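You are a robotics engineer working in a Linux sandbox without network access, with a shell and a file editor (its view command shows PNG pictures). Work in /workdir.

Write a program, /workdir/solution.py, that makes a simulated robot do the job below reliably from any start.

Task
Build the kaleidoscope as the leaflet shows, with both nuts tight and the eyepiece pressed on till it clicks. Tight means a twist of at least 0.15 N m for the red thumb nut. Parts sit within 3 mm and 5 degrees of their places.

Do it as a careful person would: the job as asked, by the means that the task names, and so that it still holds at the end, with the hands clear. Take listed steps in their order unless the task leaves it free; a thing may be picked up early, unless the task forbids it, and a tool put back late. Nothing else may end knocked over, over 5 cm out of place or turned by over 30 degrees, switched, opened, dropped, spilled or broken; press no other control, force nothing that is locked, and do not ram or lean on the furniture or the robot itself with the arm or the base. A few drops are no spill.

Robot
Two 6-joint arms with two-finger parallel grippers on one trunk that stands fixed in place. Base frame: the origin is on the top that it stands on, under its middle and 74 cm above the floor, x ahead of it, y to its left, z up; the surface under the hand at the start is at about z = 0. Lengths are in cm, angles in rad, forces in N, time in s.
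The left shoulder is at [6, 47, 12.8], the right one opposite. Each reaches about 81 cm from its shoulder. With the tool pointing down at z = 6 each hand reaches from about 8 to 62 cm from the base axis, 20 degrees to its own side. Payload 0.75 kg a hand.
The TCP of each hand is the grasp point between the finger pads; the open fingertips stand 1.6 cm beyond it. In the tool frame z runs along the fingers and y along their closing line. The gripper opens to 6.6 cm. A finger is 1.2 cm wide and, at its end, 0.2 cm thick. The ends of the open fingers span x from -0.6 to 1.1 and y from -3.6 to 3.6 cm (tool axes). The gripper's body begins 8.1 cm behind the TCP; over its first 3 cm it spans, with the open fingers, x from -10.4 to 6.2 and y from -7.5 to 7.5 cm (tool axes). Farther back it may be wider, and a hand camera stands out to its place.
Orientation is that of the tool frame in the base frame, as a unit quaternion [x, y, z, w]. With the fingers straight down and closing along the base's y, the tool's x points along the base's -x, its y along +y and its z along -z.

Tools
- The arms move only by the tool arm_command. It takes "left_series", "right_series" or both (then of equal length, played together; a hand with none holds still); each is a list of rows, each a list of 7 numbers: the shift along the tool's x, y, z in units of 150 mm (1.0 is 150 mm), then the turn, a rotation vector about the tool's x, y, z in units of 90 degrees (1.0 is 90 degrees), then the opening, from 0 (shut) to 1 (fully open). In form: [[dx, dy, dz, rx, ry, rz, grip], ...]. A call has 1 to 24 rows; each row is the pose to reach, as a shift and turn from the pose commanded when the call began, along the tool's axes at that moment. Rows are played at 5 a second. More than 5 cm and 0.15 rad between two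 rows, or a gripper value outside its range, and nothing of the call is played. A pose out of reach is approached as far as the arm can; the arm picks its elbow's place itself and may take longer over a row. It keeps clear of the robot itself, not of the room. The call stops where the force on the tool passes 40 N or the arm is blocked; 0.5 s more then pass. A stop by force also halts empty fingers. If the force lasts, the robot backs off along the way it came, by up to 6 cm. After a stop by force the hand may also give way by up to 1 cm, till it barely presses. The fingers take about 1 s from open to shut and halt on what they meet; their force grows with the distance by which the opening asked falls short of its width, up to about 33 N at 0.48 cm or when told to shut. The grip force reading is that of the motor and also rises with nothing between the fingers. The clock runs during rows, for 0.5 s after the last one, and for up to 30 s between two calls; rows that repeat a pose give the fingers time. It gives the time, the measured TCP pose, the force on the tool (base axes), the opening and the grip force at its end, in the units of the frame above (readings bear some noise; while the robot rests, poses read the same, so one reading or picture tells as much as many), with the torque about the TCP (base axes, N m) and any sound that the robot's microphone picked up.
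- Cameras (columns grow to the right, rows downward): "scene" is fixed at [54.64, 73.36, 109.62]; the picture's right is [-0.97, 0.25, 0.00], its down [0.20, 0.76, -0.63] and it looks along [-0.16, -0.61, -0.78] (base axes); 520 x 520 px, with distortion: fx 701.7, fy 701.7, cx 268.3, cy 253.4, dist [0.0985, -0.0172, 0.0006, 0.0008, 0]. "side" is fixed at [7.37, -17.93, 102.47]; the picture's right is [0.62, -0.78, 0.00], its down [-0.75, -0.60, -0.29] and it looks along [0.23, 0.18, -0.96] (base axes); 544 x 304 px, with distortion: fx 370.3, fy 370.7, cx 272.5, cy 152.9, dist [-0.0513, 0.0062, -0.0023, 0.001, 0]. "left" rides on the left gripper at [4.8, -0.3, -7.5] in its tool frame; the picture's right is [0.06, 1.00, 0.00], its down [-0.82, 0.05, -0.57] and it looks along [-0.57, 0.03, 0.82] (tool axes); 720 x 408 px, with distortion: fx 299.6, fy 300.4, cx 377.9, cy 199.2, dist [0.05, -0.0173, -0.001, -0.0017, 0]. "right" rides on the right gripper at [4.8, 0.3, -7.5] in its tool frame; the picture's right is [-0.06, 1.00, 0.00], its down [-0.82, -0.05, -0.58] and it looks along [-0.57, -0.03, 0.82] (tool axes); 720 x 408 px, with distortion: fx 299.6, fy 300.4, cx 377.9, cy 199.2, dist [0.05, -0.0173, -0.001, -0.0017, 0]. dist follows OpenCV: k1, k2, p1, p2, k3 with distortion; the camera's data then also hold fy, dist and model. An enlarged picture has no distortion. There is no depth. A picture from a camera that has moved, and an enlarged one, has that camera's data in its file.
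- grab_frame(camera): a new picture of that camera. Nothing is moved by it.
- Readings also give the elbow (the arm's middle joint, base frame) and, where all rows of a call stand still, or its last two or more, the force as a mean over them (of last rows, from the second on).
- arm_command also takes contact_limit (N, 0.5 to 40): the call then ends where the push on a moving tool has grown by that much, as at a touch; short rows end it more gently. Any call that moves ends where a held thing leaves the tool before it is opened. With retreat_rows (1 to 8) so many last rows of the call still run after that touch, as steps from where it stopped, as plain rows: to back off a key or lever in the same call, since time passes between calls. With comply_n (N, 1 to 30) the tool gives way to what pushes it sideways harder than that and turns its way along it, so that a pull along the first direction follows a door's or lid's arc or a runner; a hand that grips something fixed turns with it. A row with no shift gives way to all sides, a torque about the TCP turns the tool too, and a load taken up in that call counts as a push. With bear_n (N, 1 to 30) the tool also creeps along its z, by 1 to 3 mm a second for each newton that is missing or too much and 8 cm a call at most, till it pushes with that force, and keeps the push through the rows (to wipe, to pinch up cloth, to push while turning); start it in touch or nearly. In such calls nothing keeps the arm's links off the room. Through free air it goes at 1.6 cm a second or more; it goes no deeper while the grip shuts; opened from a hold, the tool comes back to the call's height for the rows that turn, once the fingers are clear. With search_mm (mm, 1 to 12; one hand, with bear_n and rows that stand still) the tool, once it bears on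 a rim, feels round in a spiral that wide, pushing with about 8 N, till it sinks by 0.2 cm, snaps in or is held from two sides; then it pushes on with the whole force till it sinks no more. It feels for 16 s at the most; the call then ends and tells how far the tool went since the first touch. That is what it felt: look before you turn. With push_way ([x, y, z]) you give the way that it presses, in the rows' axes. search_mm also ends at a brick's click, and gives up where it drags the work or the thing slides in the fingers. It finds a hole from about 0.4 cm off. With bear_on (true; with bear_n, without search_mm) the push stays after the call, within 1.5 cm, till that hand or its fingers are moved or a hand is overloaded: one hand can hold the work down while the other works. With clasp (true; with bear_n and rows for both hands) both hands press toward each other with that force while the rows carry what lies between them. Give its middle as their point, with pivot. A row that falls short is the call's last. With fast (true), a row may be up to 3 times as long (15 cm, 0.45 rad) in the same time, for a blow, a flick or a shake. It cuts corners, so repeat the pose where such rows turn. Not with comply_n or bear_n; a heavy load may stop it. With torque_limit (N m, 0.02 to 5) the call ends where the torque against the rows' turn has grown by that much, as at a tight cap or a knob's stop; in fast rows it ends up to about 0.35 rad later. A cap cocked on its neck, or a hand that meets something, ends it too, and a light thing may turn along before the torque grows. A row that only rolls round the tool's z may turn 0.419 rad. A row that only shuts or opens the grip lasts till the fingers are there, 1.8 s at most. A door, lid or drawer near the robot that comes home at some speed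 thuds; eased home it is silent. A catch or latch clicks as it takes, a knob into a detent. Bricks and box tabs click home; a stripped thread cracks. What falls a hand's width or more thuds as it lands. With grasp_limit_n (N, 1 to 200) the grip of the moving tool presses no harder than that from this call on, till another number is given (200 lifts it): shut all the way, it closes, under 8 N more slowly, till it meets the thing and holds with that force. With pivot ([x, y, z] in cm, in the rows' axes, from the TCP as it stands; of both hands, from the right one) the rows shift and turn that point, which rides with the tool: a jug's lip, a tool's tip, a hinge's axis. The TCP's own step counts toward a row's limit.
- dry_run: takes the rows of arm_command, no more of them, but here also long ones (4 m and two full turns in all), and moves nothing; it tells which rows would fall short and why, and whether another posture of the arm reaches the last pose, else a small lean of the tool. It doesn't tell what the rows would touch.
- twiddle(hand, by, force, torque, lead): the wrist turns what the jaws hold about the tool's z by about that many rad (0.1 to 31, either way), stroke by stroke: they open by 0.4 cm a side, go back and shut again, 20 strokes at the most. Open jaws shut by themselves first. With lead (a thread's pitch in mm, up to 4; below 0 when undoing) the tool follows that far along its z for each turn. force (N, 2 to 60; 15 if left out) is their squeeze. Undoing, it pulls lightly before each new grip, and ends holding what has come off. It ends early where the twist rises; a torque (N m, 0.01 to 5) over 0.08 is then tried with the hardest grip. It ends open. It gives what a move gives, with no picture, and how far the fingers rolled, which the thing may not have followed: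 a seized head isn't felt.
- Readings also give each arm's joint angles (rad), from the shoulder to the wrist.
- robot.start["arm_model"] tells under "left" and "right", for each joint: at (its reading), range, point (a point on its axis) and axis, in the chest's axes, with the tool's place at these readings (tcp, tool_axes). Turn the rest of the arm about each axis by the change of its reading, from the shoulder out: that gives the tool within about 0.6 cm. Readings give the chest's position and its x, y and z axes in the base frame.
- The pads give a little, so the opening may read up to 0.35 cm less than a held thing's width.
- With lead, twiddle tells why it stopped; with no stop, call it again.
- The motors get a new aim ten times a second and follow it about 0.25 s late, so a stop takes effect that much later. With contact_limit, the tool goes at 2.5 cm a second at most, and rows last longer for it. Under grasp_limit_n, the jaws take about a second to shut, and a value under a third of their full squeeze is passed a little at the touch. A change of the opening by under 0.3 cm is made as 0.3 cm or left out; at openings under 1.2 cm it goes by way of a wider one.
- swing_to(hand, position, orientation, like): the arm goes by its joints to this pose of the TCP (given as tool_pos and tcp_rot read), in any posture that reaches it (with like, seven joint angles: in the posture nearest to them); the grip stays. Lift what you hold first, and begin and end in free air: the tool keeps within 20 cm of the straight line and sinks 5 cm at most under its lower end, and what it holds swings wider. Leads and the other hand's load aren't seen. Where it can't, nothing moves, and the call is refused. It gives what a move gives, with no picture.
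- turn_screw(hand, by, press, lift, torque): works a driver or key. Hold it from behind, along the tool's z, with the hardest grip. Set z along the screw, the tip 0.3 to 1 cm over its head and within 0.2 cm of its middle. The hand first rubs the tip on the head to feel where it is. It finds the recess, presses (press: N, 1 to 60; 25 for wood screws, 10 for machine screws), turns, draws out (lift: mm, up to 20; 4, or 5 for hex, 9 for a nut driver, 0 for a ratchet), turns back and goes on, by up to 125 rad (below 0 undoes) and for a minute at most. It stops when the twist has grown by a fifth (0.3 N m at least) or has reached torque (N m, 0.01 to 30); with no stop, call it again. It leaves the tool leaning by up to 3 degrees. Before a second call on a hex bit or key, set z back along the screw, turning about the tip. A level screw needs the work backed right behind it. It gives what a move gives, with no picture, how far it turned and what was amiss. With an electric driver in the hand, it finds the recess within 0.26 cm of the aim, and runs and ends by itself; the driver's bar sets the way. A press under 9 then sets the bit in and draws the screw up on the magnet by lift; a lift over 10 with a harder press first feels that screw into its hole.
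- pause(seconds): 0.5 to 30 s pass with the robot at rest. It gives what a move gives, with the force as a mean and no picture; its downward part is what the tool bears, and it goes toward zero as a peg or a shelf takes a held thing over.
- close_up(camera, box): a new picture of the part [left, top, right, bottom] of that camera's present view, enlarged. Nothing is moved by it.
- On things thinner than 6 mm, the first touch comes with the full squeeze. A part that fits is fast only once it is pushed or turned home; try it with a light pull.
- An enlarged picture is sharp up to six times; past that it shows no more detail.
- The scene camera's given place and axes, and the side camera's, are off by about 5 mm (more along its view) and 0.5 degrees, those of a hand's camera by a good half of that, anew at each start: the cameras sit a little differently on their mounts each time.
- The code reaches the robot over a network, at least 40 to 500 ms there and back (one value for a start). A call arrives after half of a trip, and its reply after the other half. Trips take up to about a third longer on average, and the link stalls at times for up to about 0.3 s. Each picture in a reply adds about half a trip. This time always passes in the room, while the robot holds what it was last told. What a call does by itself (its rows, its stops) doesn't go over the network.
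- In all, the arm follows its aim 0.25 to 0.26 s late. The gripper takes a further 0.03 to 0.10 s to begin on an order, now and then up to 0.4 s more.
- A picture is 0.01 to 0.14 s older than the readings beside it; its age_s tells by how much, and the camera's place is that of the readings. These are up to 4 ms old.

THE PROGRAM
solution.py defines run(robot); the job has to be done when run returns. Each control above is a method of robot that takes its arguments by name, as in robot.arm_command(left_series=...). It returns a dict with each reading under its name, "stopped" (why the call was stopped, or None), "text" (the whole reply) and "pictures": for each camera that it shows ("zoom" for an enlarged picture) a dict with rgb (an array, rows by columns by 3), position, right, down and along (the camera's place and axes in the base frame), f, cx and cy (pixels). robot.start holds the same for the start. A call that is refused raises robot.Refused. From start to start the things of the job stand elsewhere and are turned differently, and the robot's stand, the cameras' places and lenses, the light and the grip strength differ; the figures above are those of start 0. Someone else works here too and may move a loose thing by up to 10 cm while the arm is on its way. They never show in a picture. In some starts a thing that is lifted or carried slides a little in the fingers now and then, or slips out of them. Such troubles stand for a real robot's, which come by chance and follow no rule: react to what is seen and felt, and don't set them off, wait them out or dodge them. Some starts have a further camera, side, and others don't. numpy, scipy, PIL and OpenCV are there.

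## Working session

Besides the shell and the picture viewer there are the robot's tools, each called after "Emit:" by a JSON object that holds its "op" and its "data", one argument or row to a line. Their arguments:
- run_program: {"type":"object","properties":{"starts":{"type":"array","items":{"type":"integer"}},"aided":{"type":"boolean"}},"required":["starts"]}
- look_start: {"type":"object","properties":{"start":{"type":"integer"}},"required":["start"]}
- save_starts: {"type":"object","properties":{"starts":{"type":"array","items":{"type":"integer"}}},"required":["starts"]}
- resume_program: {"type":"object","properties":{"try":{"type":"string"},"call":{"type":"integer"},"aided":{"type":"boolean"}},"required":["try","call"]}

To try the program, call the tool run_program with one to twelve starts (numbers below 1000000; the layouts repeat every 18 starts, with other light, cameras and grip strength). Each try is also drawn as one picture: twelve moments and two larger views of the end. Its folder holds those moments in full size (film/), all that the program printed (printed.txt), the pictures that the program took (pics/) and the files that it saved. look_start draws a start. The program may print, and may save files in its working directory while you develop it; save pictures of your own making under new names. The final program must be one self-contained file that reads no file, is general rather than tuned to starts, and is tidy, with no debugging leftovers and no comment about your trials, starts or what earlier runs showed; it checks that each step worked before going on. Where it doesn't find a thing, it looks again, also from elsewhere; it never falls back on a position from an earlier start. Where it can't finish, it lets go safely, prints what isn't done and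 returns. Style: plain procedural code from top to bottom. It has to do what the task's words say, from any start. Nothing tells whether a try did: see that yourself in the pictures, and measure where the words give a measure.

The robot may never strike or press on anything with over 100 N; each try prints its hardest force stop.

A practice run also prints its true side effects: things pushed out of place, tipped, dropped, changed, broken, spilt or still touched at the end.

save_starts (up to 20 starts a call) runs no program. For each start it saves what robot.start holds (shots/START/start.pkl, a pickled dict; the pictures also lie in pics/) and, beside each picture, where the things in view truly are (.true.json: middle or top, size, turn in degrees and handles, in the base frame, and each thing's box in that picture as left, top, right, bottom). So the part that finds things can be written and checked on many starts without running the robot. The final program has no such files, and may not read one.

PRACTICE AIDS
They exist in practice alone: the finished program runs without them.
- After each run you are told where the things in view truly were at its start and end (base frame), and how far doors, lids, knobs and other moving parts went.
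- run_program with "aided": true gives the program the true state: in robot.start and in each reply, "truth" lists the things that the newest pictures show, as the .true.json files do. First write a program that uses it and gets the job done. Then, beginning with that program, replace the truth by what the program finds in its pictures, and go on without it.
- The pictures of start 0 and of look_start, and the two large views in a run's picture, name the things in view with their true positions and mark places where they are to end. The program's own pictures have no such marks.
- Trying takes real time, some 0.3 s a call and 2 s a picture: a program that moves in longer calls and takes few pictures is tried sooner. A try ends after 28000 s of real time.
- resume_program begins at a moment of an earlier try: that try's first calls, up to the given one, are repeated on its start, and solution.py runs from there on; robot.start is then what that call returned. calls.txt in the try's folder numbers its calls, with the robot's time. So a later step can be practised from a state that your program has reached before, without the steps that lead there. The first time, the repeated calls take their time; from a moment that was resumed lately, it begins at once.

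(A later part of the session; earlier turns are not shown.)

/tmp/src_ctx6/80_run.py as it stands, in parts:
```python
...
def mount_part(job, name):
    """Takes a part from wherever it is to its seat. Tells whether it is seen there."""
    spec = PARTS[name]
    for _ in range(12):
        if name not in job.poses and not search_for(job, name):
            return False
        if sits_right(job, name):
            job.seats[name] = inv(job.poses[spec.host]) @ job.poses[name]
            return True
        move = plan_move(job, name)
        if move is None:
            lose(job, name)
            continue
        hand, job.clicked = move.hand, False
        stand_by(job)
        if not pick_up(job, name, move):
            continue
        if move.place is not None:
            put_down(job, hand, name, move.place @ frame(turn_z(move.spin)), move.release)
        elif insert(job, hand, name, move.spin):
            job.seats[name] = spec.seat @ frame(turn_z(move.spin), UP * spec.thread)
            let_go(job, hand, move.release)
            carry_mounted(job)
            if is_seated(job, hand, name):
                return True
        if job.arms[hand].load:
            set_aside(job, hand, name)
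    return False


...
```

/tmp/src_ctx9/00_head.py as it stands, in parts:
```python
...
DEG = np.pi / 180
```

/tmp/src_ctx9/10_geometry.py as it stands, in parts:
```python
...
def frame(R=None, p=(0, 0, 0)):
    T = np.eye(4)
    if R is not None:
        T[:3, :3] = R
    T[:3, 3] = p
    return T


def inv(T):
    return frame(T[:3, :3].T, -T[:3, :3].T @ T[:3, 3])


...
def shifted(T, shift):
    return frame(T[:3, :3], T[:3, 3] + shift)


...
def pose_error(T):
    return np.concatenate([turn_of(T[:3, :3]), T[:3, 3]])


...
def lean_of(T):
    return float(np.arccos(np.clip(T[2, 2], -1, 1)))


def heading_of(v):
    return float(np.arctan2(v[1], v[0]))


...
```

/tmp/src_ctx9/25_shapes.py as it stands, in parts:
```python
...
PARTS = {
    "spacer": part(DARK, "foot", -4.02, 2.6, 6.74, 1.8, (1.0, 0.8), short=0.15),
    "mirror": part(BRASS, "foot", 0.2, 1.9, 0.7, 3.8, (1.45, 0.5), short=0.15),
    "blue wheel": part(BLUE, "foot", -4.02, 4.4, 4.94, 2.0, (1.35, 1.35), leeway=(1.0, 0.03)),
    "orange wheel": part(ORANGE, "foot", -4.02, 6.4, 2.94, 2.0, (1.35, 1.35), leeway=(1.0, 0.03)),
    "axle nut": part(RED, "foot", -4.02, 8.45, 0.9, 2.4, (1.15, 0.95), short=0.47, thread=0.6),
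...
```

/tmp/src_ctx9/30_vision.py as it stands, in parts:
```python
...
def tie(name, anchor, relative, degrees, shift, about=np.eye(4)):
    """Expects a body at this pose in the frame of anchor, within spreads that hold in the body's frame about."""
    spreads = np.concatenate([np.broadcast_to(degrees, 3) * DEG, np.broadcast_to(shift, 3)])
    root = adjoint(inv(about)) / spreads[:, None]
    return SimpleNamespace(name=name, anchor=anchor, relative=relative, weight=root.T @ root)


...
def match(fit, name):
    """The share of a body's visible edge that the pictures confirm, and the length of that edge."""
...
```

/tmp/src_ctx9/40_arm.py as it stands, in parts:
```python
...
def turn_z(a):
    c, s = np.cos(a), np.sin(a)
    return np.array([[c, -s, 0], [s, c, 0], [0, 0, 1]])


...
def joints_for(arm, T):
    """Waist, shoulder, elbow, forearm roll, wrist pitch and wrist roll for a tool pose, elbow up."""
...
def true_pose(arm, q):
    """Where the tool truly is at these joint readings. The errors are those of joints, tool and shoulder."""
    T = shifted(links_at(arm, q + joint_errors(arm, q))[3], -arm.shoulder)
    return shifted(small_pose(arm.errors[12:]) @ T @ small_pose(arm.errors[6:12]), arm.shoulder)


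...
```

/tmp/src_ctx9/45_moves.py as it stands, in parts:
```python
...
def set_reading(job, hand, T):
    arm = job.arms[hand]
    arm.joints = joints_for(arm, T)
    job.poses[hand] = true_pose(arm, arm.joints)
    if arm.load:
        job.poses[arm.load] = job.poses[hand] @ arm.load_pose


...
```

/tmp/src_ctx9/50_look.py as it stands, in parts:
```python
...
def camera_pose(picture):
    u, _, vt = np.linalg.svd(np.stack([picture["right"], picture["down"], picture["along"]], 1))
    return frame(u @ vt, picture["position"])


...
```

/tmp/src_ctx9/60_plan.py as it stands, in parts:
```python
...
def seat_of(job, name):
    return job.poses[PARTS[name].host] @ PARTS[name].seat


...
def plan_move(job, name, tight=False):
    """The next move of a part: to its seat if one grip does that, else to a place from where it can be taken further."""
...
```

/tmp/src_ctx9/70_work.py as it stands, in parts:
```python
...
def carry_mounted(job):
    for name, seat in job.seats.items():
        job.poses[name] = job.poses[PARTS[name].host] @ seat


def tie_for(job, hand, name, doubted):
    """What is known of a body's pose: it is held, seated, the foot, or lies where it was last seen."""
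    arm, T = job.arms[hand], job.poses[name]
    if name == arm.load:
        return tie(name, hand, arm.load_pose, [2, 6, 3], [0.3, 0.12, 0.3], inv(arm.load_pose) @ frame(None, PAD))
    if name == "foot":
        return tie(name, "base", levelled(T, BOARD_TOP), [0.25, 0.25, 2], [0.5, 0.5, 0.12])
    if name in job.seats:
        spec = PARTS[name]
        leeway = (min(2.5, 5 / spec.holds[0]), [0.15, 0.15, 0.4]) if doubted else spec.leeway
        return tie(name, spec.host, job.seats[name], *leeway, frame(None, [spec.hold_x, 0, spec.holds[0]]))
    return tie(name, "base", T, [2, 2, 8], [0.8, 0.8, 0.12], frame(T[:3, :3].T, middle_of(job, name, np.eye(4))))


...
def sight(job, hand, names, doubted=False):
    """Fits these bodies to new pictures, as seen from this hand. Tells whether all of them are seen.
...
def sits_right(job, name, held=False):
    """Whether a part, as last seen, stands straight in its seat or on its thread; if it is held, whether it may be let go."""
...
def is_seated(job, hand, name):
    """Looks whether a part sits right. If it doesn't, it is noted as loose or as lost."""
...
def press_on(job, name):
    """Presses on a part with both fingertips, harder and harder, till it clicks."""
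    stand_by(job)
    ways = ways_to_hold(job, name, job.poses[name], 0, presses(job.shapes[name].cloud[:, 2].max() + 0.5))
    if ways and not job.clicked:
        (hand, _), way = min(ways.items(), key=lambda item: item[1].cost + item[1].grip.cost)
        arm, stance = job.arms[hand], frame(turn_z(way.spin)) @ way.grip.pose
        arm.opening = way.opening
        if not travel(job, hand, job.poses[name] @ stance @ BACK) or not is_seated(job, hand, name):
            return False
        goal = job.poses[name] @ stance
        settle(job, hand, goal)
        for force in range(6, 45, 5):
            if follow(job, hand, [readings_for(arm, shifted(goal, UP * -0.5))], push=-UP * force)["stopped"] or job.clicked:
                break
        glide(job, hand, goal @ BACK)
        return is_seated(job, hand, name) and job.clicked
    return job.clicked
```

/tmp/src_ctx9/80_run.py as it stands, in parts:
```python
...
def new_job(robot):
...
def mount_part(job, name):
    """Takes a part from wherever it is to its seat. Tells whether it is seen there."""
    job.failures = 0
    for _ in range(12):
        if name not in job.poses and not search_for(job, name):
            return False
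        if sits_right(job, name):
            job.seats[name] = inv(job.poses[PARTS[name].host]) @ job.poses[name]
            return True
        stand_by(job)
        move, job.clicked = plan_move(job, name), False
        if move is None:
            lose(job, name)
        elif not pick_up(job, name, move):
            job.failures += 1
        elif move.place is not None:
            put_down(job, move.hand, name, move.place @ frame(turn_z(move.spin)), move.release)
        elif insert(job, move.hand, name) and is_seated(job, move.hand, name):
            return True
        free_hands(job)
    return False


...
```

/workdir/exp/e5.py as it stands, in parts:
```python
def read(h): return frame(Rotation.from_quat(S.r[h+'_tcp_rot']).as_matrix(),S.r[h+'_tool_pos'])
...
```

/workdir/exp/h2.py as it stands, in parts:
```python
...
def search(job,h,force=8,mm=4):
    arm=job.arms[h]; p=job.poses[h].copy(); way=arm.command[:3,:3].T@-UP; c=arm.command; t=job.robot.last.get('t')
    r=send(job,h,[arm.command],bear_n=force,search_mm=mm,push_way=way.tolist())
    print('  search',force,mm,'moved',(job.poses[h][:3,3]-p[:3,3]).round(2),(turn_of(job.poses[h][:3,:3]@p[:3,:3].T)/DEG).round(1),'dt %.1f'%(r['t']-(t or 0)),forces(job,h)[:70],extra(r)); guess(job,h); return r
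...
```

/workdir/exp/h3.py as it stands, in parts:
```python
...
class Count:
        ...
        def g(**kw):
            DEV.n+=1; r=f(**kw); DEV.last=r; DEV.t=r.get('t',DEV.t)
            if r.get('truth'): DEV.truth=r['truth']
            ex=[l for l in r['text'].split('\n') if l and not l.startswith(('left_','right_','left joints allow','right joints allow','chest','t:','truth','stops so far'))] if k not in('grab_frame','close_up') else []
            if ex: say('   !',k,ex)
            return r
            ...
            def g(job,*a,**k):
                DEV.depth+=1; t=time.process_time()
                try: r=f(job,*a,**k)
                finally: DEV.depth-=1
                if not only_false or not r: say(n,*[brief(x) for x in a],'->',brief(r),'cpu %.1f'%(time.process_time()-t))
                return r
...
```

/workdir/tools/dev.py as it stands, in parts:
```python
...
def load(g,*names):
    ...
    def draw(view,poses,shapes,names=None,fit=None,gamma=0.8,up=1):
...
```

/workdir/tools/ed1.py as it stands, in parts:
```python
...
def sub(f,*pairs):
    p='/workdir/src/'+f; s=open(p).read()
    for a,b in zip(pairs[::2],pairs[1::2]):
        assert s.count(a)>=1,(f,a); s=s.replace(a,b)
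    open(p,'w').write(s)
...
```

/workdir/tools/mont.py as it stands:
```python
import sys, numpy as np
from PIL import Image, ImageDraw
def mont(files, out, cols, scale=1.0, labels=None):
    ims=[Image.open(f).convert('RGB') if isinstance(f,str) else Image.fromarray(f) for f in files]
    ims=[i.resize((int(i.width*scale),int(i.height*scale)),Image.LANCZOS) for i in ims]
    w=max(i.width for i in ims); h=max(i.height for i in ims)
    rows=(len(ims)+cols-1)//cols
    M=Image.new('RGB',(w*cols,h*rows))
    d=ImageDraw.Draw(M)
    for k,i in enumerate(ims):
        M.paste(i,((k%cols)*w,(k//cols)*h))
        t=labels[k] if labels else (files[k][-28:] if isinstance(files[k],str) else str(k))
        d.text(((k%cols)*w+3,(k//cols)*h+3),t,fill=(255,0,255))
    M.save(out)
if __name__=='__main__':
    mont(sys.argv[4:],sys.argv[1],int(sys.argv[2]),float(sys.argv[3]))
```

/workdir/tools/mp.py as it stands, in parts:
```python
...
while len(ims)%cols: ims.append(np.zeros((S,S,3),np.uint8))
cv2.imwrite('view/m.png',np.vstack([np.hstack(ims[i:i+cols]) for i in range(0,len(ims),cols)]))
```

```bash
cd /workdir; cat tools/dev.py tools/sv2.py; ls runs/034_start115 | tail -22; cat runs/033_start115/pics/825_zoom.json; sed -n '/^def still_view/,/^def /p;/^def balance/,/^def /p;/^def seat_of/,/^def /p' src/*.py
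```

```text
import sys,pickle,glob,json,time
sys.path.insert(0,'/workdir/tools')
from mont import mont
def load(g,*names):
    for n in names:
        for f in sorted(glob.glob(f'/workdir/src/{n}*.py')): exec(compile(open(f).read(),f,'exec'),g)
    import numpy as np, cv2
    np.set_printoptions(precision=3,suppress=True,linewidth=170)
    def cam_of(p):
        R=np.stack([p['right'],p['down'],p['along']],1); u,_,vt=np.linalg.svd(R)
        return g['frame'](u@vt,p['position'])
    def draw(view,poses,shapes,names=None,fit=None,gamma=0.8,up=1):
        im=(255*(np.clip(view.image,0,255)/255)**gamma).astype(np.uint8)
        if up>1: im=cv2.resize(im,None,fx=up,fy=up,interpolation=cv2.INTER_CUBIC)
        for n in names or []:
            s=g['edge_samples'](view,n,poses,shapes,5)
            for p in s.pixels: cv2.circle(im,tuple(int(x) for x in np.round(((p+.5)*up-.5)*16)),10,(0,255,255),-1,cv2.LINE_AA,4)
        if fit:
            for s in fit.groups:
                if s.view is view:
                    px=g['project'](view,g['apply'](g['inv'](fit.poses[view.holder]@view.mount)@fit.poses[s.name],s.points))
                    for p,w in zip(px,s.support): cv2.circle(im,tuple(int(x) for x in np.round(((p+.5)*up-.5)*16)),12,(0,255,0) if w>.5 else (255,0,255),-1,cv2.LINE_AA,4)
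        return im
    g.update(cam_of=cam_of,draw=draw)
def unpack(d):
    import numpy as np, cv2
    from types import SimpleNamespace
    v=SimpleNamespace(**d); v.image=cv2.imdecode(d['image'],1).astype(np.float32)
    v.image*=d.get('gain',1)
    for sh,_ in v.blockers:
        if not hasattr(sh,'balls'):
            sh.balls=np.array([[*s.middle,s.radius] for s in sh.solids])
            for s in sh.solids: s.stuff=None
    return v
def survey(k,tag='round'):
    f=sorted(glob.glob('/workdir/runs/01[678]_start%d/d00?_%s.pkl'%(k,tag)))[0]
    d=pickle.load(open(f,'rb')); d['views']=[unpack(v) for v in d['views']]; return d
def closes(k,run='019'):
    for f in sorted(glob.glob('/workdir/runs/%s_start%d/d*_close.pkl'%(run,k))):
        d=pickle.load(open(f,'rb')); d['views']=[unpack(v) for v in d['views']]; d['file']=f.split('/')[-1][:4]; yield d
from dev import *
load(globals(),'00','10','20','25','30','40','45','50')
shapes=all_shapes(); ims=[]
for a in sys.argv[1:]:
    run,n,ks=a.split(':'); d=pickle.load(open(glob.glob('/workdir/runs/%s/d%03d_*'%(run,int(n)))[0],'rb'))
    for k in ks:
        v=unpack(d['views'][int(k)]); P=d.get('after',d.get('poses')); im=draw(v,P,shapes,d.get('names',[]))
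        cv2.putText(im,'%s %s %s'%(run[9:],n,v.holder),(4,16),0,.6,(255,255,0),2); ims.append(im)
mont(ims,'/workdir/view/sv.png',2,1)
d062_sight_post_nut.pkl
d063_sight_tube.pkl
d064_sight_tube.pkl
d065_sight_tube.pkl
d066_sight_tube.pkl
d067_sight_prism.pkl
d068_sight_prism.pkl
d069_sight_prism.pkl
d070_sight_prism.pkl
d071_sight_prism.pkl
d072_sight_eyepiece.pkl
d073_sight_eyepiece.pkl
d074_sight_eyepiece.pkl
d075_sight_eyepiece.pkl
d076_sight_eyepiece.pkl
d077_sight_eyepiece.pkl
film
film.png
log.txt
pics
printed.txt
solution.py
{"position": [27.83, -0.44, 35.54], "right": [0.953, 0.303, 0.0069], "down": [0.2482, -0.7934, 0.5558], "along": [0.1739, -0.5279, -0.8312], "f": 739.6, "cx": 364.7, "cy": 483.8, "age_s": 0.049}def balance(job, view, whole):
    """Scales a still view's colours so that the felt, the least warm large surface before the robot, is grey."""
    spots, free = grid(MIDDLE + UP, 30, 1.5), view.free
    if "board" in job.poses:
        spots = apply(job.poses["board"], grid([-10, 0, BOARD_TOP], [14, 29], 1.0))
        free = free * (1 - covered(view, [(job.shapes["leaflet"], job.poses["leaflet"])]))
    colours = sampled(view, view.image, spots)[sampled(view, free, spots) > 0.99]
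    colours = colours[(colours.min(1) > 60) & (colours[:, 0] > 0.87 * colours[:, 2])]
    if whole and len(colours) > 100:
        order = np.argsort(colours[:, 0] / colours[:, 2])
        job.greys[view.camera] = np.median(colours[order[len(order) // 10:len(order) // 3]], axis=0)
    view.image *= FELT_LEVEL / job.greys.get(view.camera, FELT_LEVEL)


def stuff_maps(job, views, sought, stuff):
def seat_of(job, name):
    return job.poses[PARTS[name].host] @ PARTS[name].seat


def lift_for(job, name):
def still_view(job, camera, points=None, margin=0.0):
    """A picture, whole or of these points, that is placed in the base frame and stays of use after the hand has moved on."""
    view = full_view(job, camera) if points is None else close_view(job, camera, points, margin)
    view.holder, view.mount = "base", job.poses[camera] @ view.mount
    view.free = 1 - cv2.dilate(covered(view, view.blockers), np.ones((9, 9))).astype(np.float32)
    balance(job, view, points is None)
    return view


def sighting_gain(job, hand, q, cells):
```

```bash
cd /workdir; cat > tools/rp.py <<'E'
from dev import *
load(globals(),'00','10','20','25','30','40','45','50','55','60','62','70','80')
from scipy.optimize import least_squares
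import re,os
start=pickle.load(open('shots/115/start.pkl','rb'))
def pic(run,k):
    p=json.load(open('runs/%s/pics/%03d_zoom.json'%(run,k))); p['rgb']=cv2.imread('runs/%s/pics/%03d_zoom.png'%(run,k))[...,::-1].copy(); return p
def numbered(run):
    ks=sorted(int(os.path.basename(f).split('_')[0]) for f in glob.glob('runs/%s/pics/*_zoom.png'%run))
    cs=[int(l.split()[0]) for l in open('runs/%s/calls.txt'%run) if 'close_up' in l]
    return dict(zip(cs,ks))
class R: pass
rb=R(); rb.start=start; job=new_job(rb)
N=numbered('034_start115'); pairs={'left':[],'right':[]}
for l in open('runs/034_start115/log.txt'):
    m=re.search(r'#(\d+) +sight d(\d+) (\w+)',l)
    if m and int(m[1]) in N:
        d=pickle.load(open(glob.glob('runs/034_start115/d%03d_*'%int(m[2]))[0],'rb')); h=m[3]; arm=job.arms[h]
        job.mounts[h]=d['views'][-1]['mount']
        pairs[h].append((joints_for(arm,camera_pose(pic('034_start115',N[int(m[1])]))@inv(arm.read_mount)),d['start'][h]))
for h,arm in job.arms.items():
    def f(e):
        arm.errors=e; return np.concatenate([pose_error(inv(true_pose(arm,q))@T)*[10,10,10,1,1,1] for q,T in pairs[h]]+[e*.01])
    r=least_squares(f,np.zeros(18)); arm.errors=r.x; print(h,len(pairs[h]),np.abs(r.fun).max())
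job.poses.update({k:v for k,v in d['after'].items() if k in job.shapes})
job.seats={n:inv(job.poses[PARTS[n].host])@job.poses[n] for n in PARTS}
job.poses['foot']=shifted(job.poses['foot'],[0,.25,0])@frame(turn_z(-1*DEG)); carry_mounted(job)
Q=[]
rb.close_up=lambda camera,box:{'pictures':{'zoom':Q.pop(0)}}
_adjust=adjust; L=[]
def adjust(*a):
    r=_adjust(*a); L.append(r); return r
def go(a,b,gap=2.0):
    Q[:]=[pic('033_start115',a),pic('033_start115',b)]
    set_reading(job,'left',camera_pose(Q[0])@inv(job.arms['left'].read_mount)); set_reading(job,'right',camera_pose(Q[1])@inv(job.arms['right'].read_mount)); job.arms['right'].gap=gap
    L.clear(); ok=sight(job,'right',['eyepiece'],True); off=inv(seat_of(job,'eyepiece'))@job.poses['eyepiece']
    print(a,ok,len(L),sits_right(job,'eyepiece'),off[:3,3],'lean %.1f'%(lean_of(off)/DEG),'tube',job.seats['tube'][:3,3],'%.1f'%(lean_of(job.seats['tube'])/DEG),[round(match(L[-1] if len(L)>1 and L[-1].groups[-1].name=='eyepiece' and len(L[-1].slots)>1 else L[0],n)[0],2) for n in('foot','arm','tube','eyepiece')], pose_error(L[0].poses[0])[3:])
if __name__=='__main__':
    for a,b in((814,815),(824,825),(861,862),(876,877),(883,884),(917,918)): go(a,b)
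E
./py tools/rp.py
```

```text
left 31 0.0007620201798165268
right 33 0.0010283388333667254
814 True 1 True [-0.031  0.039  0.124] lean 0.5 tube [-2.98   0.036 -1.802] 0.3 [0.86, 0.83, 0.87, 0.84] [-0.047  0.067 -0.085]
824 True 1 True [-0.158  0.074  0.001] lean 1.6 tube [-3.066  0.043 -1.804] 1.1 [0.87, 0.86, 0.88, 0.84] [-0.048  0.119 -0.085]
861 True 1 True [-0.183  0.098 -0.013] lean 1.7 tube [-3.068  0.01  -1.791] 1.3 [0.87, 0.87, 0.84, 0.82] [-0.05   0.076 -0.026]
876 True 1 False [-0.203  0.11  -0.024] lean 1.9 tube [-3.07  -0.005 -1.774] 1.6 [0.88, 0.87, 0.87, 0.81] [-0.054  0.088 -0.024]
883 True 1 False [-0.318  0.162 -0.065] lean 3.0 tube [-3.133  0.011 -1.743] 2.5 [0.86, 0.85, 0.88, 0.84] [-0.073  0.093 -0.092]
917 True 1 False [-0.323  0.161 -0.068] lean 3.0 tube [-3.133 -0.027 -1.739] 2.7 [0.87, 0.86, 0.85, 0.82] [-0.023  0.059 -0.019]
```

```bash
cd /workdir; cat > /tmp/t.py <<'E'
exec(open('tools/rp.py').read().replace("__name__=='__main__'","0"))
go(814,815); go(824,825); fit=L[0]
V=list({id(g.view):g.view for g in fit.groups}.values())
a=draw(V[0],None,None,fit=fit,up=3)[600:,700:1500]; b=draw(V[1],None,None,fit=fit,up=2)[:633,350:1150]
cv2.imwrite('view/m.png',np.hstack([a,b])[...,::-1])
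E
./py /tmp/t.py
```

```text
left 31 0.0007620201798165268
right 33 0.0010283388333667254
814 True 1 True [-0.031  0.039  0.124] lean 0.5 tube [-2.98   0.036 -1.802] 0.3 [0.86, 0.83, 0.87, 0.84] [-0.047  0.067 -0.085]
824 True 1 True [-0.158  0.074  0.001] lean 1.6 tube [-3.066  0.043 -1.804] 1.1 [0.87, 0.86, 0.88, 0.84] [-0.048  0.119 -0.085]
```

View /workdir/view/m.png

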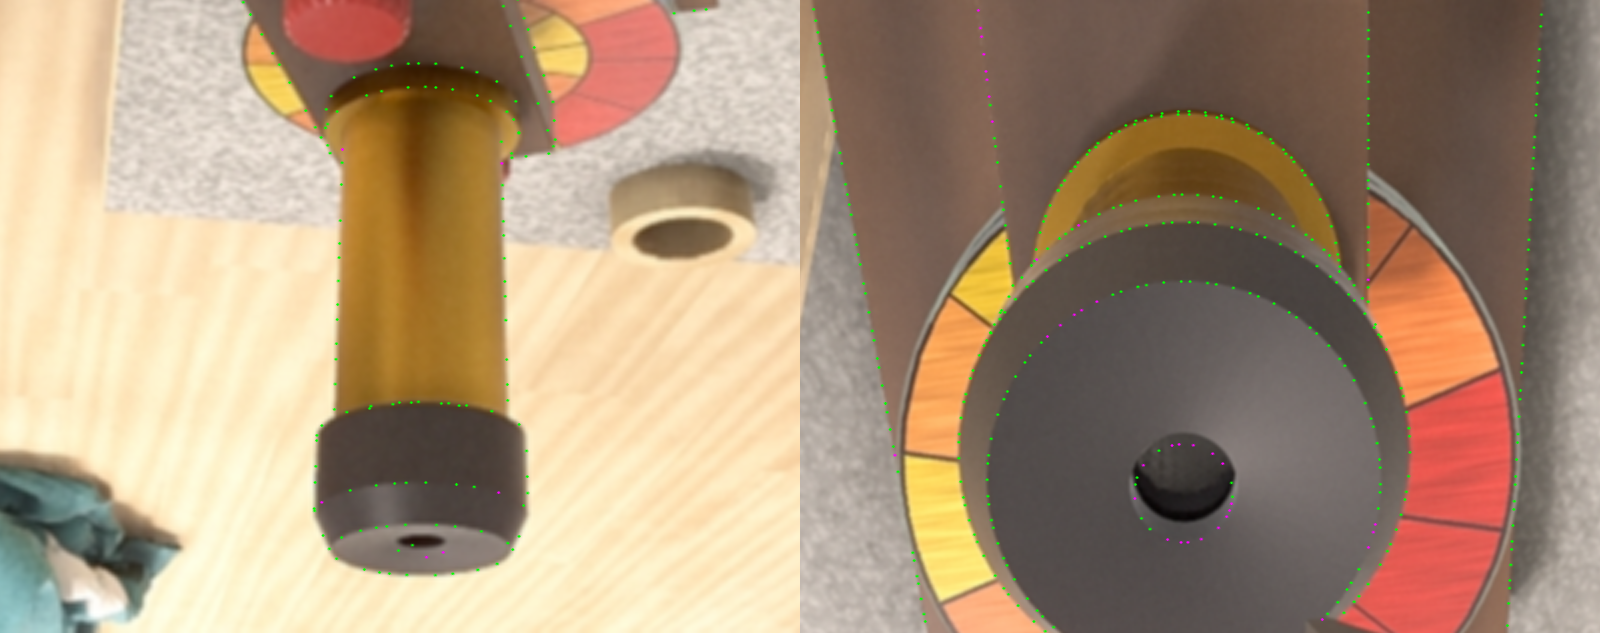

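```bash
cd /workdir; grep -oh "heard: [a-z ,]*" runs/0[2-3]*/log.txt | sort | uniq -c; grep -n "clicked" src/*.py
cat > /tmp/e.py <<'E'
from ed1 import sub
sub('70_work.py',
'''def tie_for(job, hand, name, doubted):''',
'''def true_seat(job, name):
    """A part's seat at the height and the turn last seen, but straight and centred, so that errors of looks don't add up."""
    spec, seen = PARTS[name], job.seats[name]
    hold = frame(None, [spec.hold_x, 0, 0])
    return frame(None, [spec.seat[0, 3], 0, seen[2, 3]]) @ hold @ frame(turn_z(heading_of(seen[:3, 0]))) @ inv(hold)


def tie_for(job, hand, name, doubted):''',
'''tie(name, spec.host, job.seats[name], *leeway''','''tie(name, spec.host, true_seat(job, name), *leeway''',
'''        return is_seated(job, hand, name) and job.clicked
''','')
E
cd tools && ../py /tmp/e.py; cd ..; ./py tools/rp.py
```

```text
     39 heard: snap
      1 heard: thud
src/45_moves.py:25:    job.clicked |= any(sound in reply["text"].partition("heard:")[2] for sound in ("snap", "click"))
src/70_work.py:313:    if ways and not job.clicked:
src/70_work.py:322:            if follow(job, hand, [readings_for(arm, shifted(goal, UP * -0.5))], push=-UP * force)["stopped"] or job.clicked:
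src/70_work.py:325:        return is_seated(job, hand, name) and job.clicked
src/70_work.py:326:    return job.clicked
src/80_run.py:8:                          poses={"base": np.eye(4)}, mounts={}, seats={}, last_seen={}, greys={}, clicked=False,
src/80_run.py:33:        move, job.clicked = plan_move(job, name), False
left 31 0.0007620201798165268
right 33 0.0010283388333667254
814 True 1 True [-0.031  0.04   0.12 ] lean 0.5 tube [-2.978  0.039 -1.797] 0.2 [0.86, 0.84, 0.87, 0.84] [-0.043  0.051 -0.092]
824 True 1 True [-0.127  0.06   0.007] lean 1.3 tube [-3.059  0.05  -1.806] 0.9 [0.87, 0.86, 0.88, 0.84] [-0.048  0.117 -0.085]
861 True 1 True [-0.011  0.003  0.016] lean 0.2 tube [-2.973 -0.014 -1.798] 0.2 [0.87, 0.87, 0.87, 0.82] [-0.051  0.07  -0.03 ]
876 True 1 True [-0.012  0.007  0.018] lean 0.2 tube [-2.963 -0.019 -1.804] 0.1 [0.88, 0.87, 0.85, 0.81] [-0.053  0.076 -0.031]
883 True 1 True [-0.135  0.065  0.003] lean 1.4 tube [-3.041 -0.002 -1.8  ] 0.9 [0.86, 0.84, 0.87, 0.84] [-0.076  0.114 -0.085]
917 True 1 True [-0.021  0.006  0.01 ] lean 0.3 tube [-2.953 -0.052 -1.806] 0.2 [0.87, 0.86, 0.83, 0.82] [-0.023  0.039 -0.026]
```

```bash
cd /workdir; cat > /tmp/e.py <<'E'
from ed1 import sub
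sub('80_run.py',
'''    job.failures = 0
    for _ in range(12):''','''    job.failures, job.clicked = 0, False
    for _ in range(12):''',
'''        if sits_right(job, name):''','''        if sits_right(job, name) or name == "eyepiece" and job.clicked:''',
'''        move, job.clicked = plan_move(job, name), False''','''        move = plan_move(job, name)''')
E
cd tools && ../py /tmp/e.py; cd ..; grep -E "wring|roll |is_seated|torque grew" runs/034_start123/log.txt | sed 's/truth ([^)]*)//' | cut -c1-190
```

```text
 366 #197    is_seated spacer True [0.04 0.04 0.03] lean 0.4  foot ([30.0, 0.4, 6.8], -92.0, 0, [1.0, 12.5])
 419 #230    is_seated mirror True [0.01 0.03 0.04] lean 0.7  foot ([30.0, 0.4, 6.8], -92.0, 0, [1.0, 12.5])
 465 #261    is_seated blue wheel True [-0.01  0.05 -0.02] lean 0.2  foot ([30.0, 0.4, 6.8], -92.0, 0, [1.0, 12.5])
 548 #311    is_seated orange wheel True [ 0.13  0.1  -0.06] lean 0.5  foot ([30.1, 0.9, 6.8], -93.0, 0, [1.0, 12.5])
 606 #343    is_seated axle nut True [ 0.03 -0.03  0.62] lean 1.1  foot ([30.1, 0.9, 6.8], -93.0, 0, [1.0, 12.5])
 631 #356      roll 5.61 went 5.60 in 3.5s [-0.6 -0.8 -1.2] F [2.7, -5.4, 9.2] T [0.08, -0.01, 0.02] gap 2.26
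 644 #365      roll 5.60 went 5.59 in 3.4s [-0.9 -1.  -1.2] F [1.7, -2.0, 5.4] T [0.13, -0.02, 0.04] gap 2.29
 657 #375      roll 5.60 went 5.59 in 3.4s [ 0.2 -0.7 -0.8] F [-2.3, 3.4, 0.2] T [0.07, -0.01, 0.02] gap 2.3
 668 #383      roll 5.60 went 5.58 in 3.4s [-1.6 -0.4 -0.8] F [1.4, -4.3, 0.6] T [0.22, 0.07, 0.05] gap 2.26
 684 #395      roll 5.60 went 5.59 in 3.4s [ 0.3 -0.2 -0.9] F [3.3, -6.5, -0.1] T [-0.02, 0.06, -0.02] gap 2.3
 704 #404      roll 5.60 went 5.59 in 13.2s [-3.2  1.  -0.7] F [1.5, -1.1, 0.6] T [0.19, 0.02, 0.03] gap 2.3
 723 #413       ! arm_command ['stopped in row 21 (left hand): the torque grew by the amount asked; the commanded pose is now the measured one']
 723 #413      roll 5.60 went 4.26 in 10.8s [-1.6 -8.  -0.9] F [0.4, 2.3, 2.1] T [-0.06, 0.01, -0.15] gap 2.27
 732 #424       wring went 1.7 F [0.4, -0.2, 5.3] T [0.03, -0.05, 0.26] gap 2.25 nut [-4.0, -92.0]
 732 #424    wring left -> True cpu 0.0
 735 #430    is_seated axle nut True [0.04 0.01 0.  ] lean 1.0  foot ([30.1, 1.3, 6.8], -92.0, 0, [1.0, 12.5])
 784 #464    is_seated arm True [-0.02 -0.01  0.02] lean 0.3  foot ([30.1, 1.3, 6.8], -92.0, 0, [1.0, 12.5])
 843 #494    is_seated post nut True [ 0.03 -0.02  0.48] lean 0.6  foot ([30.3, 0.7, 6.8], -99.0, 0, [1.0, 12.5])
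 871 #508      roll 5.60 went 5.59 in 3.4s [ 0.2 -0.5 -1. ] F [-0.3, -0.3, 2.3] T [0.07, -0.29, 0.04] gap 2.31
 884 #517      roll 5.60 went 5.59 in 3.4s [-0.5 -0.8 -0.3] F [0.0, 2.5, 0.0] T [-0.05, -0.02, 0.03] gap 2.27
 894 #524      roll 5.60 went 5.59 in 3.4s [-0.  -0.4 -0.9] F [-3.3, -4.2, 0.4] T [0.06, -0.29, 0.0] gap 2.27
 906 #532      roll 5.60 went 5.59 in 3.4s [ 0.1 -0.4 -0.8] F [1.5, 2.6, 2.2] T [-0.08, -0.21, 0.04] gap 2.31
 927 #542      roll 5.60 went 5.58 in 13.0s [-0.6 -4.3 -0.4] F [-2.4, -1.8, 0.4] T [0.11, -0.16, 0.05] gap 2.27
 951 #555      roll 5.60 went 5.59 in 13.2s [ 2.6 -1.2 -0.7] F [-1.4, -1.6, 6.0] T [-0.01, 0.13, 0.05] gap 2.27
 970 #563       ! arm_command ['stopped in row 23 (right hand): the torque grew by the amount asked; the commanded pose is now the measured one']
 970 #563      roll 5.60 went 4.55 in 11.3s [ 4.  -3.9 -0.3] F [0.4, 0.5, -0.5] T [-0.15, -0.11, -0.22] gap 2.26
 980 #575       wring went 1.0 F [0.2, 0.5, 6.7] T [0.05, 0.06, 0.21] gap 2.29 nut [-174.0, -102.0]
 982 #578       wring went 3.1 F [0.4, 0.1, 7.3] T [0.01, 0.09, 0.25] gap 2.29 nut [-177.0, -102.0]
 983 #581       wring went 2.2 F [0.4, -0.7, 7.7] T [0.02, 0.02, 0.28] gap 2.29 nut [-179.0, -102.0]
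 983 #581    wring right -> True cpu 0.1
 986 #587    is_seated post nut True [ 0.   -0.09 -0.07] lean 1.0  foot ([29.9, 0.1, 6.8], -102.0, 0, [1.0, 12.5])
1042 #622    is_seated tube True [-0.01  0.07  0.01] lean 0.3  foot ([29.9, 0.1, 6.8], -102.0, 0, [1.0, 12.5])
1103 #663    is_seated prism True [-0.14  0.1   0.06] lean 0.6  foot ([29.9, 0.1, 6.8], -102.0, 0, [1.0, 12.5])
1145 #691    is_seated eyepiece True [-0.02 -0.01  0.14] lean 0.1  foot ([29.9, 0.1, 6.8], -102.0, 0, [1.0, 12.5])
1158 #699    is_seated eyepiece True [ 0.   -0.02  0.17] lean 0.3  foot ([29.9, 0.1, 6.8], -102.0, 0, [1.0, 12.5])
1170 #713    is_seated eyepiece True [-0.   -0.02  0.04] lean 0.3  foot ([29.9, 0.1, 6.8], -102.0, 0, [1.0, 12.5])
```

```bash
cd /workdir; awk '$1>=805 && $1<=845' runs/034_start123/log.txt | cut -c1-330; echo; grep -h "since the first touch" runs/03[14]*/log.txt | cut -c1-260; for f in runs/03[14]*/log.txt; do grep -h "held_in .* nut" $f; done | awk '{print $4,$6,$7,$8,$9,$10,$11,$12}' | tr '\n' ';'
```

```text
 811 #478      sight d47 right 3   foot 0.86/182 mm[-0.1  0.3  0. ] deg[0.1 0.1 0.1] | post nut 0.78/38 mm[ 0.1  0.6 -0.2] deg[-0.   0.2  0.1]
 816 #482       settle True 4 [-0.5 -0.1  0.3]
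 818 #483       glide err mm [1.2 0.9 4.9] over seat 0.76 F [0.6, 2.0, 11.3] T [-0.25, 0.1, 0.0] gap 2.31
 834 #484        ! arm_command ['the right tool went since the first touch: [0.03, -0.55, -0.28]']
 839 #488      sight d48 right 3   foot 0.84/168 mm[ 5.6 -5.8  0.1] deg[ 0.2  0.1 -4.8] | post nut 0.76/35 mm[-1.6 -0.6  0.9] deg[ 0.6  0.7 -0.1]
 839 #488       held_in post nut True [-0.01  0.05  0.56] lean 0.8
 843 #490    insert right post nut -> True cpu 2.1
 843 #492     sight d49 right 2   foot 0.80/93 mm[-2.5 -1.2  3.2] deg[ 0.3  0.  -2.1] | post nut 0.79/22 mm[-5.7 -1.1  1.9] deg[ 0.1  0.3 -2.1]
 843 #494    is_seated post nut True [ 0.03 -0.02  0.48] lean 0.6 truth ([29.2, -6.0, 13.1], -168.0, 0, [12.2, 14.0]) foot ([30.3, 0.7, 6.8], -99.0, 0, [1.0, 12.5])
 843 #494   mount_part post nut -> True cpu 2.7

 576 #295        ! arm_command ['the left tool went since the first touch: [0.03, -0.01, -5.74]', 'stopped in row 1 (left hand): it sank and bears again, or is held from two sides; the commanded pose is now the measured one']
 679 #355        ! arm_command ['the left tool went since the first touch: [0.0, 0.09, -4.81]', 'stopped in row 1 (left hand): it sank and bears again, or is held from two sides; the commanded pose is now the measured one']
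 798 #425        ! arm_command ['the left tool went since the first touch: [-0.21, 0.0, -0.27]', 'stopped in row 1 (left hand): it sank and bears again, or is held from two sides; the commanded pose is now the measured one']
1048 #593        ! arm_command ['the right tool went since the first touch: [-0.03, -0.4, -0.41]', 'stopped in row 1 (right hand): it sank and bears again, or is held from two sides; the commanded pose is now the measured one']
1235 #728        ! arm_command ['the right tool went since the first touch: [0.05, -0.05, -3.1]', 'stopped in row 1 (right hand): it sank and bears again, or is held from two sides; the commanded pose is now the measured one']
 410 #202        ! arm_command ['the left tool went since the first touch: [-0.05, 0.02, -6.56]', 'stopped in row 1 (left hand): it sank and bears again, or is held from two sides; the commanded pose is now the measured one']
 475 #237        ! arm_command ['the left tool went since the first touch: [-0.03, 0.06, -0.67]', 'stopped in row 1 (left hand): it sank and bears again, or is held from two sides; the commanded pose is now the measured one']
 928 #412        ! arm_command ['the left tool went since the first touch: [-0.11, 0.07, -4.77]', 'stopped in row 1 (left hand): it sank and bears again, or is held from two sides; the commanded pose is now the measured one']
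1072 #482        ! arm_command ['the left tool went since the first touch: [-0.39, 0.13, -0.29]', 'stopped in row 1 (left hand): it sank and bears again, or is held from two sides; the commanded pose is now the measured one']
1380 #632        ! arm_command ['the right tool went since the first touch: [0.06, -0.2, -0.05]']
 388 #187        ! arm_command ['the left tool went since the first touch: [-0.16, -0.02, -0.01]']
 588 #299        ! arm_command ['the left tool went since the first touch: [0.04, 0.12, -2.6]', 'stopped in row 1 (left hand): it sank and bears again, or is held from two sides; the commanded pose is now the measured one']
 618 #313        ! arm_command ['the left tool went since the first touch: [-0.09, 0.06, -4.79]', 'stopped in row 1 (left hand): it sank and bears again, or is held from two sides; the commanded pose is now the measured one']
 744 #387        ! arm_command ['the left tool went since the first touch: [-0.08, 0.32, -0.32]', 'stopped in row 1 (left hand): it sank and bears again, or is held from two sides; the commanded pose is now the measured one']
 953 #512        ! arm_command ['the right tool went since the first touch: [-0.07, -0.15, -1.07]', 'stopped in row 1 (right hand): it sank and bears again, or is held from two sides; the commanded pose is now the measured one']
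1018 #545        ! arm_command ['the left tool went since the first touch: [0.13, 0.09, -0.28]']
1063 #563        ! arm_command ['the left tool went since the first touch: [-0.44, 0.24, -0.34]', 'stopped in row 1 (left hand): it sank and bears again, or is held from two sides; the commanded pose is now the measured one']
1284 #700        ! arm_command ['the right tool went since the first touch: [-0.53, 0.9, 0.08]']
 374 #182        ! arm_command ['the left tool went since the first touch: [-0.02, 0.16, -0.69]', 'stopped in row 1 (left hand): it sank and bears again, or is held from two sides; the commanded pose is now the measured one']
 406 #199        ! arm_command ['the left tool went since the first touch: [-0.02, 0.23, -6.69]', 'stopped in row 1 (left hand): it sank and bears again, or is held from two sides; the commanded pose is now the measured one']
 515 #271        ! arm_command ['the left tool went since the first touch: [0.01, -0.11, -0.75]', 'stopped in row 1 (left hand): it sank and bears again, or is held from two sides; the commanded pose is now the measured one']
 545 #291        ! arm_command ['the left tool went since the first touch: [-0.05, 0.14, -0.74]', 'stopped in row 1 (left hand): it sank and bears again, or is held from two sides; the commanded pose is now the measured one']
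 579 #312        ! arm_command ['the left tool went since the first touch: [-0.1, 0.11, -4.81]', 'stopped in row 1 (left hand): it sank and bears again, or is held from two sides; the commanded pose is now the measured one']
 636 #351        ! arm_command ['the right tool went since the first touch: [-0.26, -0.24, -2.92]', 'stopped in row 1 (right hand): it sank and bears again, or is held from two sides; the commanded pose is now the measured one']
 939 #553        ! arm_command ['the right tool went since the first touch: [-0.11, -0.22, -0.43]', 'stopped in row 1 (right hand): it sank and bears again, or is held from two sides; the commanded pose is now the measured one']
1161 #689        ! arm_command ['the right tool went since the first touch: [-0.09, -0.56, -3.15]', 'stopped in row 1 (right hand): it sank and bears again, or is held from two sides; the commanded pose is now the measured one']
 399 #212        ! arm_command ['the left tool went since the first touch: [-0.09, 0.06, -0.12]', 'stopped in row 1 (left hand): it sank and bears again, or is held from two sides; the commanded pose is now the measured one']
 561 #311        ! arm_command ['the left tool went since the first touch: [-0.11, 0.26, -0.23]', 'stopped in row 1 (left hand): it sank and bears again, or is held from two sides; the commanded pose is now the measured one']
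 752 #431        ! arm_command ['the right tool went since the first touch: [-0.05, -0.06, -1.06]', 'stopped in row 1 (right hand): it sank and bears again, or is held from two sides; the commanded pose is now the measured one']
 415 #188        ! arm_command ['the left tool went since the first touch: [-0.1, 0.29, -6.72]', 'stopped in row 1 (left hand): it sank and bears again, or is held from two sides; the commanded pose is now the measured one']
 634 #320        ! arm_command ['the left tool went since the first touch: [-0.03, 0.26, -0.25]', 'stopped in row 1 (left hand): it sank and bears again, or is held from two sides; the commanded pose is now the measured one']
 834 #439        ! arm_command ['the right tool went since the first touch: [-0.08, -0.31, -1.24]', 'stopped in row 1 (right hand): it sank and bears again, or is held from two sides; the commanded pose is now the measured one']
 891 #473        ! arm_command ['the right tool went since the first touch: [0.03, -0.04, -0.26]', 'stopped in row 1 (right hand): it sank and bears again, or is held from two sides; the commanded pose is now the measured one']
 354 #183        ! arm_command ['the left tool went since the first touch: [-0.02, 0.09, -6.6]', 'stopped in row 1 (left hand): it sank and bears again, or is held from two sides; the commanded pose is now the measured one']
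 600 #322        ! arm_command ['the right tool went since the first touch: [0.1, 0.07, -0.23]', 'stopped in row 1 (right hand): it sank and bears again, or is held from two sides; the commanded pose is now the measured one']
 514 #221        ! arm_command ['the left tool went since the first touch: [-0.02, -0.02, -0.63]']
 641 #289        ! arm_command ['the right tool went since the first touch: [0.01, -0.07, -2.79]', 'stopped in row 1 (right hand): it sank and bears again, or is held from two sides; the commanded pose is now the measured one']
 924 #447        ! arm_command ['the right tool went since the first touch: [-0.06, -0.06, -1.07]', 'stopped in row 1 (right hand): it sank and bears again, or is held from two sides; the commanded pose is now the measured one']
 418 #179        ! arm_command ['the left tool went since the first touch: [-0.08, 0.09, -6.54]', 'stopped in row 1 (left hand): it sank and bears again, or is held from two sides; the commanded pose is now the measured one']
 525 #229        ! arm_command ['the right tool went since the first touch: [-0.13, 0.01, -0.52]', 'stopped in row 1 (right hand): it sank and bears again, or is held from two sides; the commanded pose is now the measured one']
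 666 #296        ! arm_command ['the left tool went since the first touch: [0.02, 0.41, -4.92]', 'stopped in row 1 (left hand): it sank and bears again, or is held from two sides; the commanded pose is now the measured one']
 796 #368        ! arm_command ['the left tool went since the first touch: [-0.12, 0.52, -0.27]', 'stopped in row 1 (left hand): it sank and bears again, or is held from two sides; the commanded pose is now the measured one']
1032 #502        ! arm_command ['the right tool went since the first touch: [-0.05, -0.13, -1.14]', 'stopped in row 1 (right hand): it sank and bears again, or is held from two sides; the commanded pose is now the measured one']
1095 #536        ! arm_command ['the left tool went since the first touch: [-0.04, 0.24, -0.55]', 'stopped in row 1 (left hand): the force on the tool passed its limit at 40 N (the readings are from after the stop); the commanded pose is now the measured one']
1420 #707        ! arm_command ['the right tool went since the first touch: [-0.08, -0.43, -0.1]']
 829 #374        ! arm_command ['the left tool went since the first touch: [-0.05, 0.26, -0.28]', 'stopped in row 1 (left hand): it sank and bears again, or is held from two sides; the commanded pose is now the measured one']
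1499 #700        ! arm_command ['the left tool went since the first touch: [0.0, 0.08, -0.06]']
 435 #218        ! arm_command ['the left tool went since the first touch: [0.01, 0.1, -0.56]', 'stopped in row 1 (left hand): it sank and bears again, or is held from two sides; the commanded pose is now the measured one']
 539 #286        ! arm_command ['the right tool went since the first touch: [0.09, 0.08, -0.64]', 'stopped in row 1 (right hand): it sank and bears again, or is held from two sides; the commanded pose is now the measured one']
 580 #309        ! arm_command ['the right tool went since the first touch: [-0.04, -0.13, -2.83]', 'stopped in row 1 (right hand): it sank and bears again, or is held from two sides; the commanded pose is now the measured one']
 856 #480        ! arm_command ['the right tool went since the first touch: [-0.13, -0.17, -1.11]', 'stopped in row 1 (right hand): it sank and bears again, or is held from two sides; the commanded pose is now the measured one']
 537 #277        ! arm_command ['the right tool went since the first touch: [-0.2, 0.11, -2.91]', 'stopped in row 1 (right hand): it sank and bears again, or is held from two sides; the commanded pose is now the measured one']
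 662 #338        ! arm_command ['the left tool went since the first touch: [0.14, -0.11, -0.23]', 'stopped in row 1 (left hand): it sank and bears again, or is held from two sides; the commanded pose is now the measured one']
 908 #489        ! arm_command ['the left tool went since the first touch: [-0.1, -0.08, -0.26]', 'stopped in row 1 (left hand): it sank and bears again, or is held from two sides; the commanded pose is now the measured one']
1205 #675        ! arm_command ['the left tool went since the first touch: [-0.04, -0.05, -0.04]']
 451 #250        ! arm_command ['the left tool went since the first touch: [-0.03, 0.02, -4.74]', 'stopped in row 1 (left hand): it sank and bears again, or is held from two sides; the commanded pose is now the measured one']
 950 #584        ! arm_command ['the right tool went since the first touch: [-0.03, 0.01, -3.08]', 'stopped in row 1 (right hand): it sank and bears again, or is held from two sides; the commanded pose is now the measured one']
 428 #186        ! arm_command ['the left tool went since the first touch: [-0.02, 0.02, -4.4]', 'stopped in row 1 (left hand): it sank and bears again, or is held from two sides; the commanded pose is now the measured one']
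 591 #278        ! arm_command ['the right tool went since the first touch: [0.0, -0.07, -2.79]', 'stopped in row 1 (right hand): it sank and bears again, or is held from two sides; the commanded pose is now the measured one']
 667 #313        ! arm_command ['the left tool went since the first touch: [-0.26, 0.22, -0.27]', 'stopped in row 1 (left hand): it sank and bears again, or is held from two sides; the commanded pose is now the measured one']
1228 #632        ! arm_command ['the left tool went since the first touch: [-0.02, 0.03, -0.11]']
 474 #250        ! arm_command ['the left tool went since the first touch: [-0.08, 0.11, -1.15]', 'stopped in row 1 (left hand): it sank and bears again, or is held from two sides; the commanded pose is now the measured one']
 496 #262        ! arm_command ['the left tool went since the first touch: [-0.04, 0.2, -4.84]', 'stopped in row 1 (left hand): it sank and bears again, or is held from two sides; the commanded pose is now the measured one']
 512 #284        ! arm_command ['the right tool went since the first touch: [0.07, -0.02, -0.88]', 'stopped in row 1 (right hand): it sank and bears again, or is held from two sides; the commanded pose is now the measured one']
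 539 #300        ! arm_command ['the right tool went since the first touch: [0.0, 0.0, -0.2]', 'stopped in row 1 (right hand): it sank and bears again, or is held from two sides; the commanded pose is now the measured one']
 598 #333        ! arm_command ['the left tool went since the first touch: [-0.12, 0.32, -0.33]', 'stopped in row 1 (left hand): it sank and bears again, or is held from two sides; the commanded pose is now the measured one']
 834 #484        ! arm_command ['the right tool went since the first touch: [0.03, -0.55, -0.28]']
 643 #348        ! arm_command ['the right tool went since the first touch: [-0.21, -0.14, -0.27]', 'stopped in row 1 (right hand): it sank and bears again, or is held from two sides; the commanded pose is now the measured one']
 370 #185        ! arm_command ['the left tool went since the first touch: [-0.07, 0.04, -6.59]', 'stopped in row 1 (left hand): it sank and bears again, or is held from two sides; the commanded pose is now the measured one']
 782 #464        ! arm_command ['the right tool went since the first touch: [0.0, -0.03, -0.29]', 'stopped in row 1 (right hand): it sank and bears again, or is held from two sides; the commanded pose is now the measured one']
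 978 #582        ! arm_command ['the right tool went since the first touch: [0.01, -0.05, -0.39]']
1000 #596        ! arm_command ['the right tool went since the first touch: [0.08, 0.04, -3.01]', 'stopped in row 1 (right hand): it sank and bears again, or is held from two sides; the commanded pose is now the measured one']
axle True [0.06 0.01 0.59] lean 0.7 ;post True [ 0. -0.02 0.54] lean 0.3;axle True [0. 0.02 0.59] lean 0.3 ;post True [-0.04 -0.06 0.51] lean 0.5 ;axle True [ 0.04 -0.01 0.61] lean 0.4;post True [ 0.04 -0.03 0.51] lean 0.6;axle True [-0. 0.01 0.6 ] lean 0.6;post True [-0.03 0.03 0.55] lean 0.2 ;axle True [0. 0.01 0.6 ] lean 0.5;post False [-0.38 0.03 0.65] lean 20.9 ;post True [0.05 0.01 0.46] lean 0.2 ;axle True [-0.01 0.04 0.62] lean 0.9 ;post True [-0.04 -0.08 0.49] lean 0.7 ;axle True [-0.02 -0.01 0.64] lean 0.9 ;post True [0.03 0.02 0.53] lean 0.8 ;axle True [-0.04 -0. 0.65] lean 0.8 ;post True [0.05 0. 0.53] lean 0.6 ;axle True [0. 0. 0.61] lean 0.0 ;post True [-0.01 0.01 0.55] lean 0.5 ;axle True [-0.01 0.02 0.6 ] lean 1.0;post True [-0.07 -0.02 0.56] lean 0.5 ;axle True [0.01 0.01 0.59] lean 0.7 ;post True [-0.01 0.03 0.64] lean 0.5 ;axle True [ 0. -0.03 0.61] lean 0.9;post True [0.02 0.03 0.53] lean 0.6 ;axle True [0.01 0.03 0.6 ] lean 0.8;post True [-0.04 0.08 0.56] lean 1.1 ;axle True [0.02 0. 0.6 ] lean 0.2;post True [-0.02 -0. 0.56] lean 0.8 ;axle True [0.01 0.01 0.6 ] lean 0.8;post True [0.01 0. 0.56] lean 0.2 ;axle True [ 0.01 -0.01 0.63] lean 0.9;post True [-0.03 0.01 0.54] lean 1.1 ;axle True [0.01 0.02 0.6 ] lean 0.4;post True [-0.01 0.02 0.54] lean 0.4 ;axle True [-0. -0. 0.59] lean 0.2 ;post True [-0.01 0.05 0.56] lean 0.8 ;axle True [0.01 0.02 0.6 ] lean 0.4;post True [-0.03 -0.01 0.54] lean 0.7 ;axle True [0.01 0.01 0.6 ] lean 1.0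;post True [-0.01 0.04 0.54] lean 0.7 ;
```

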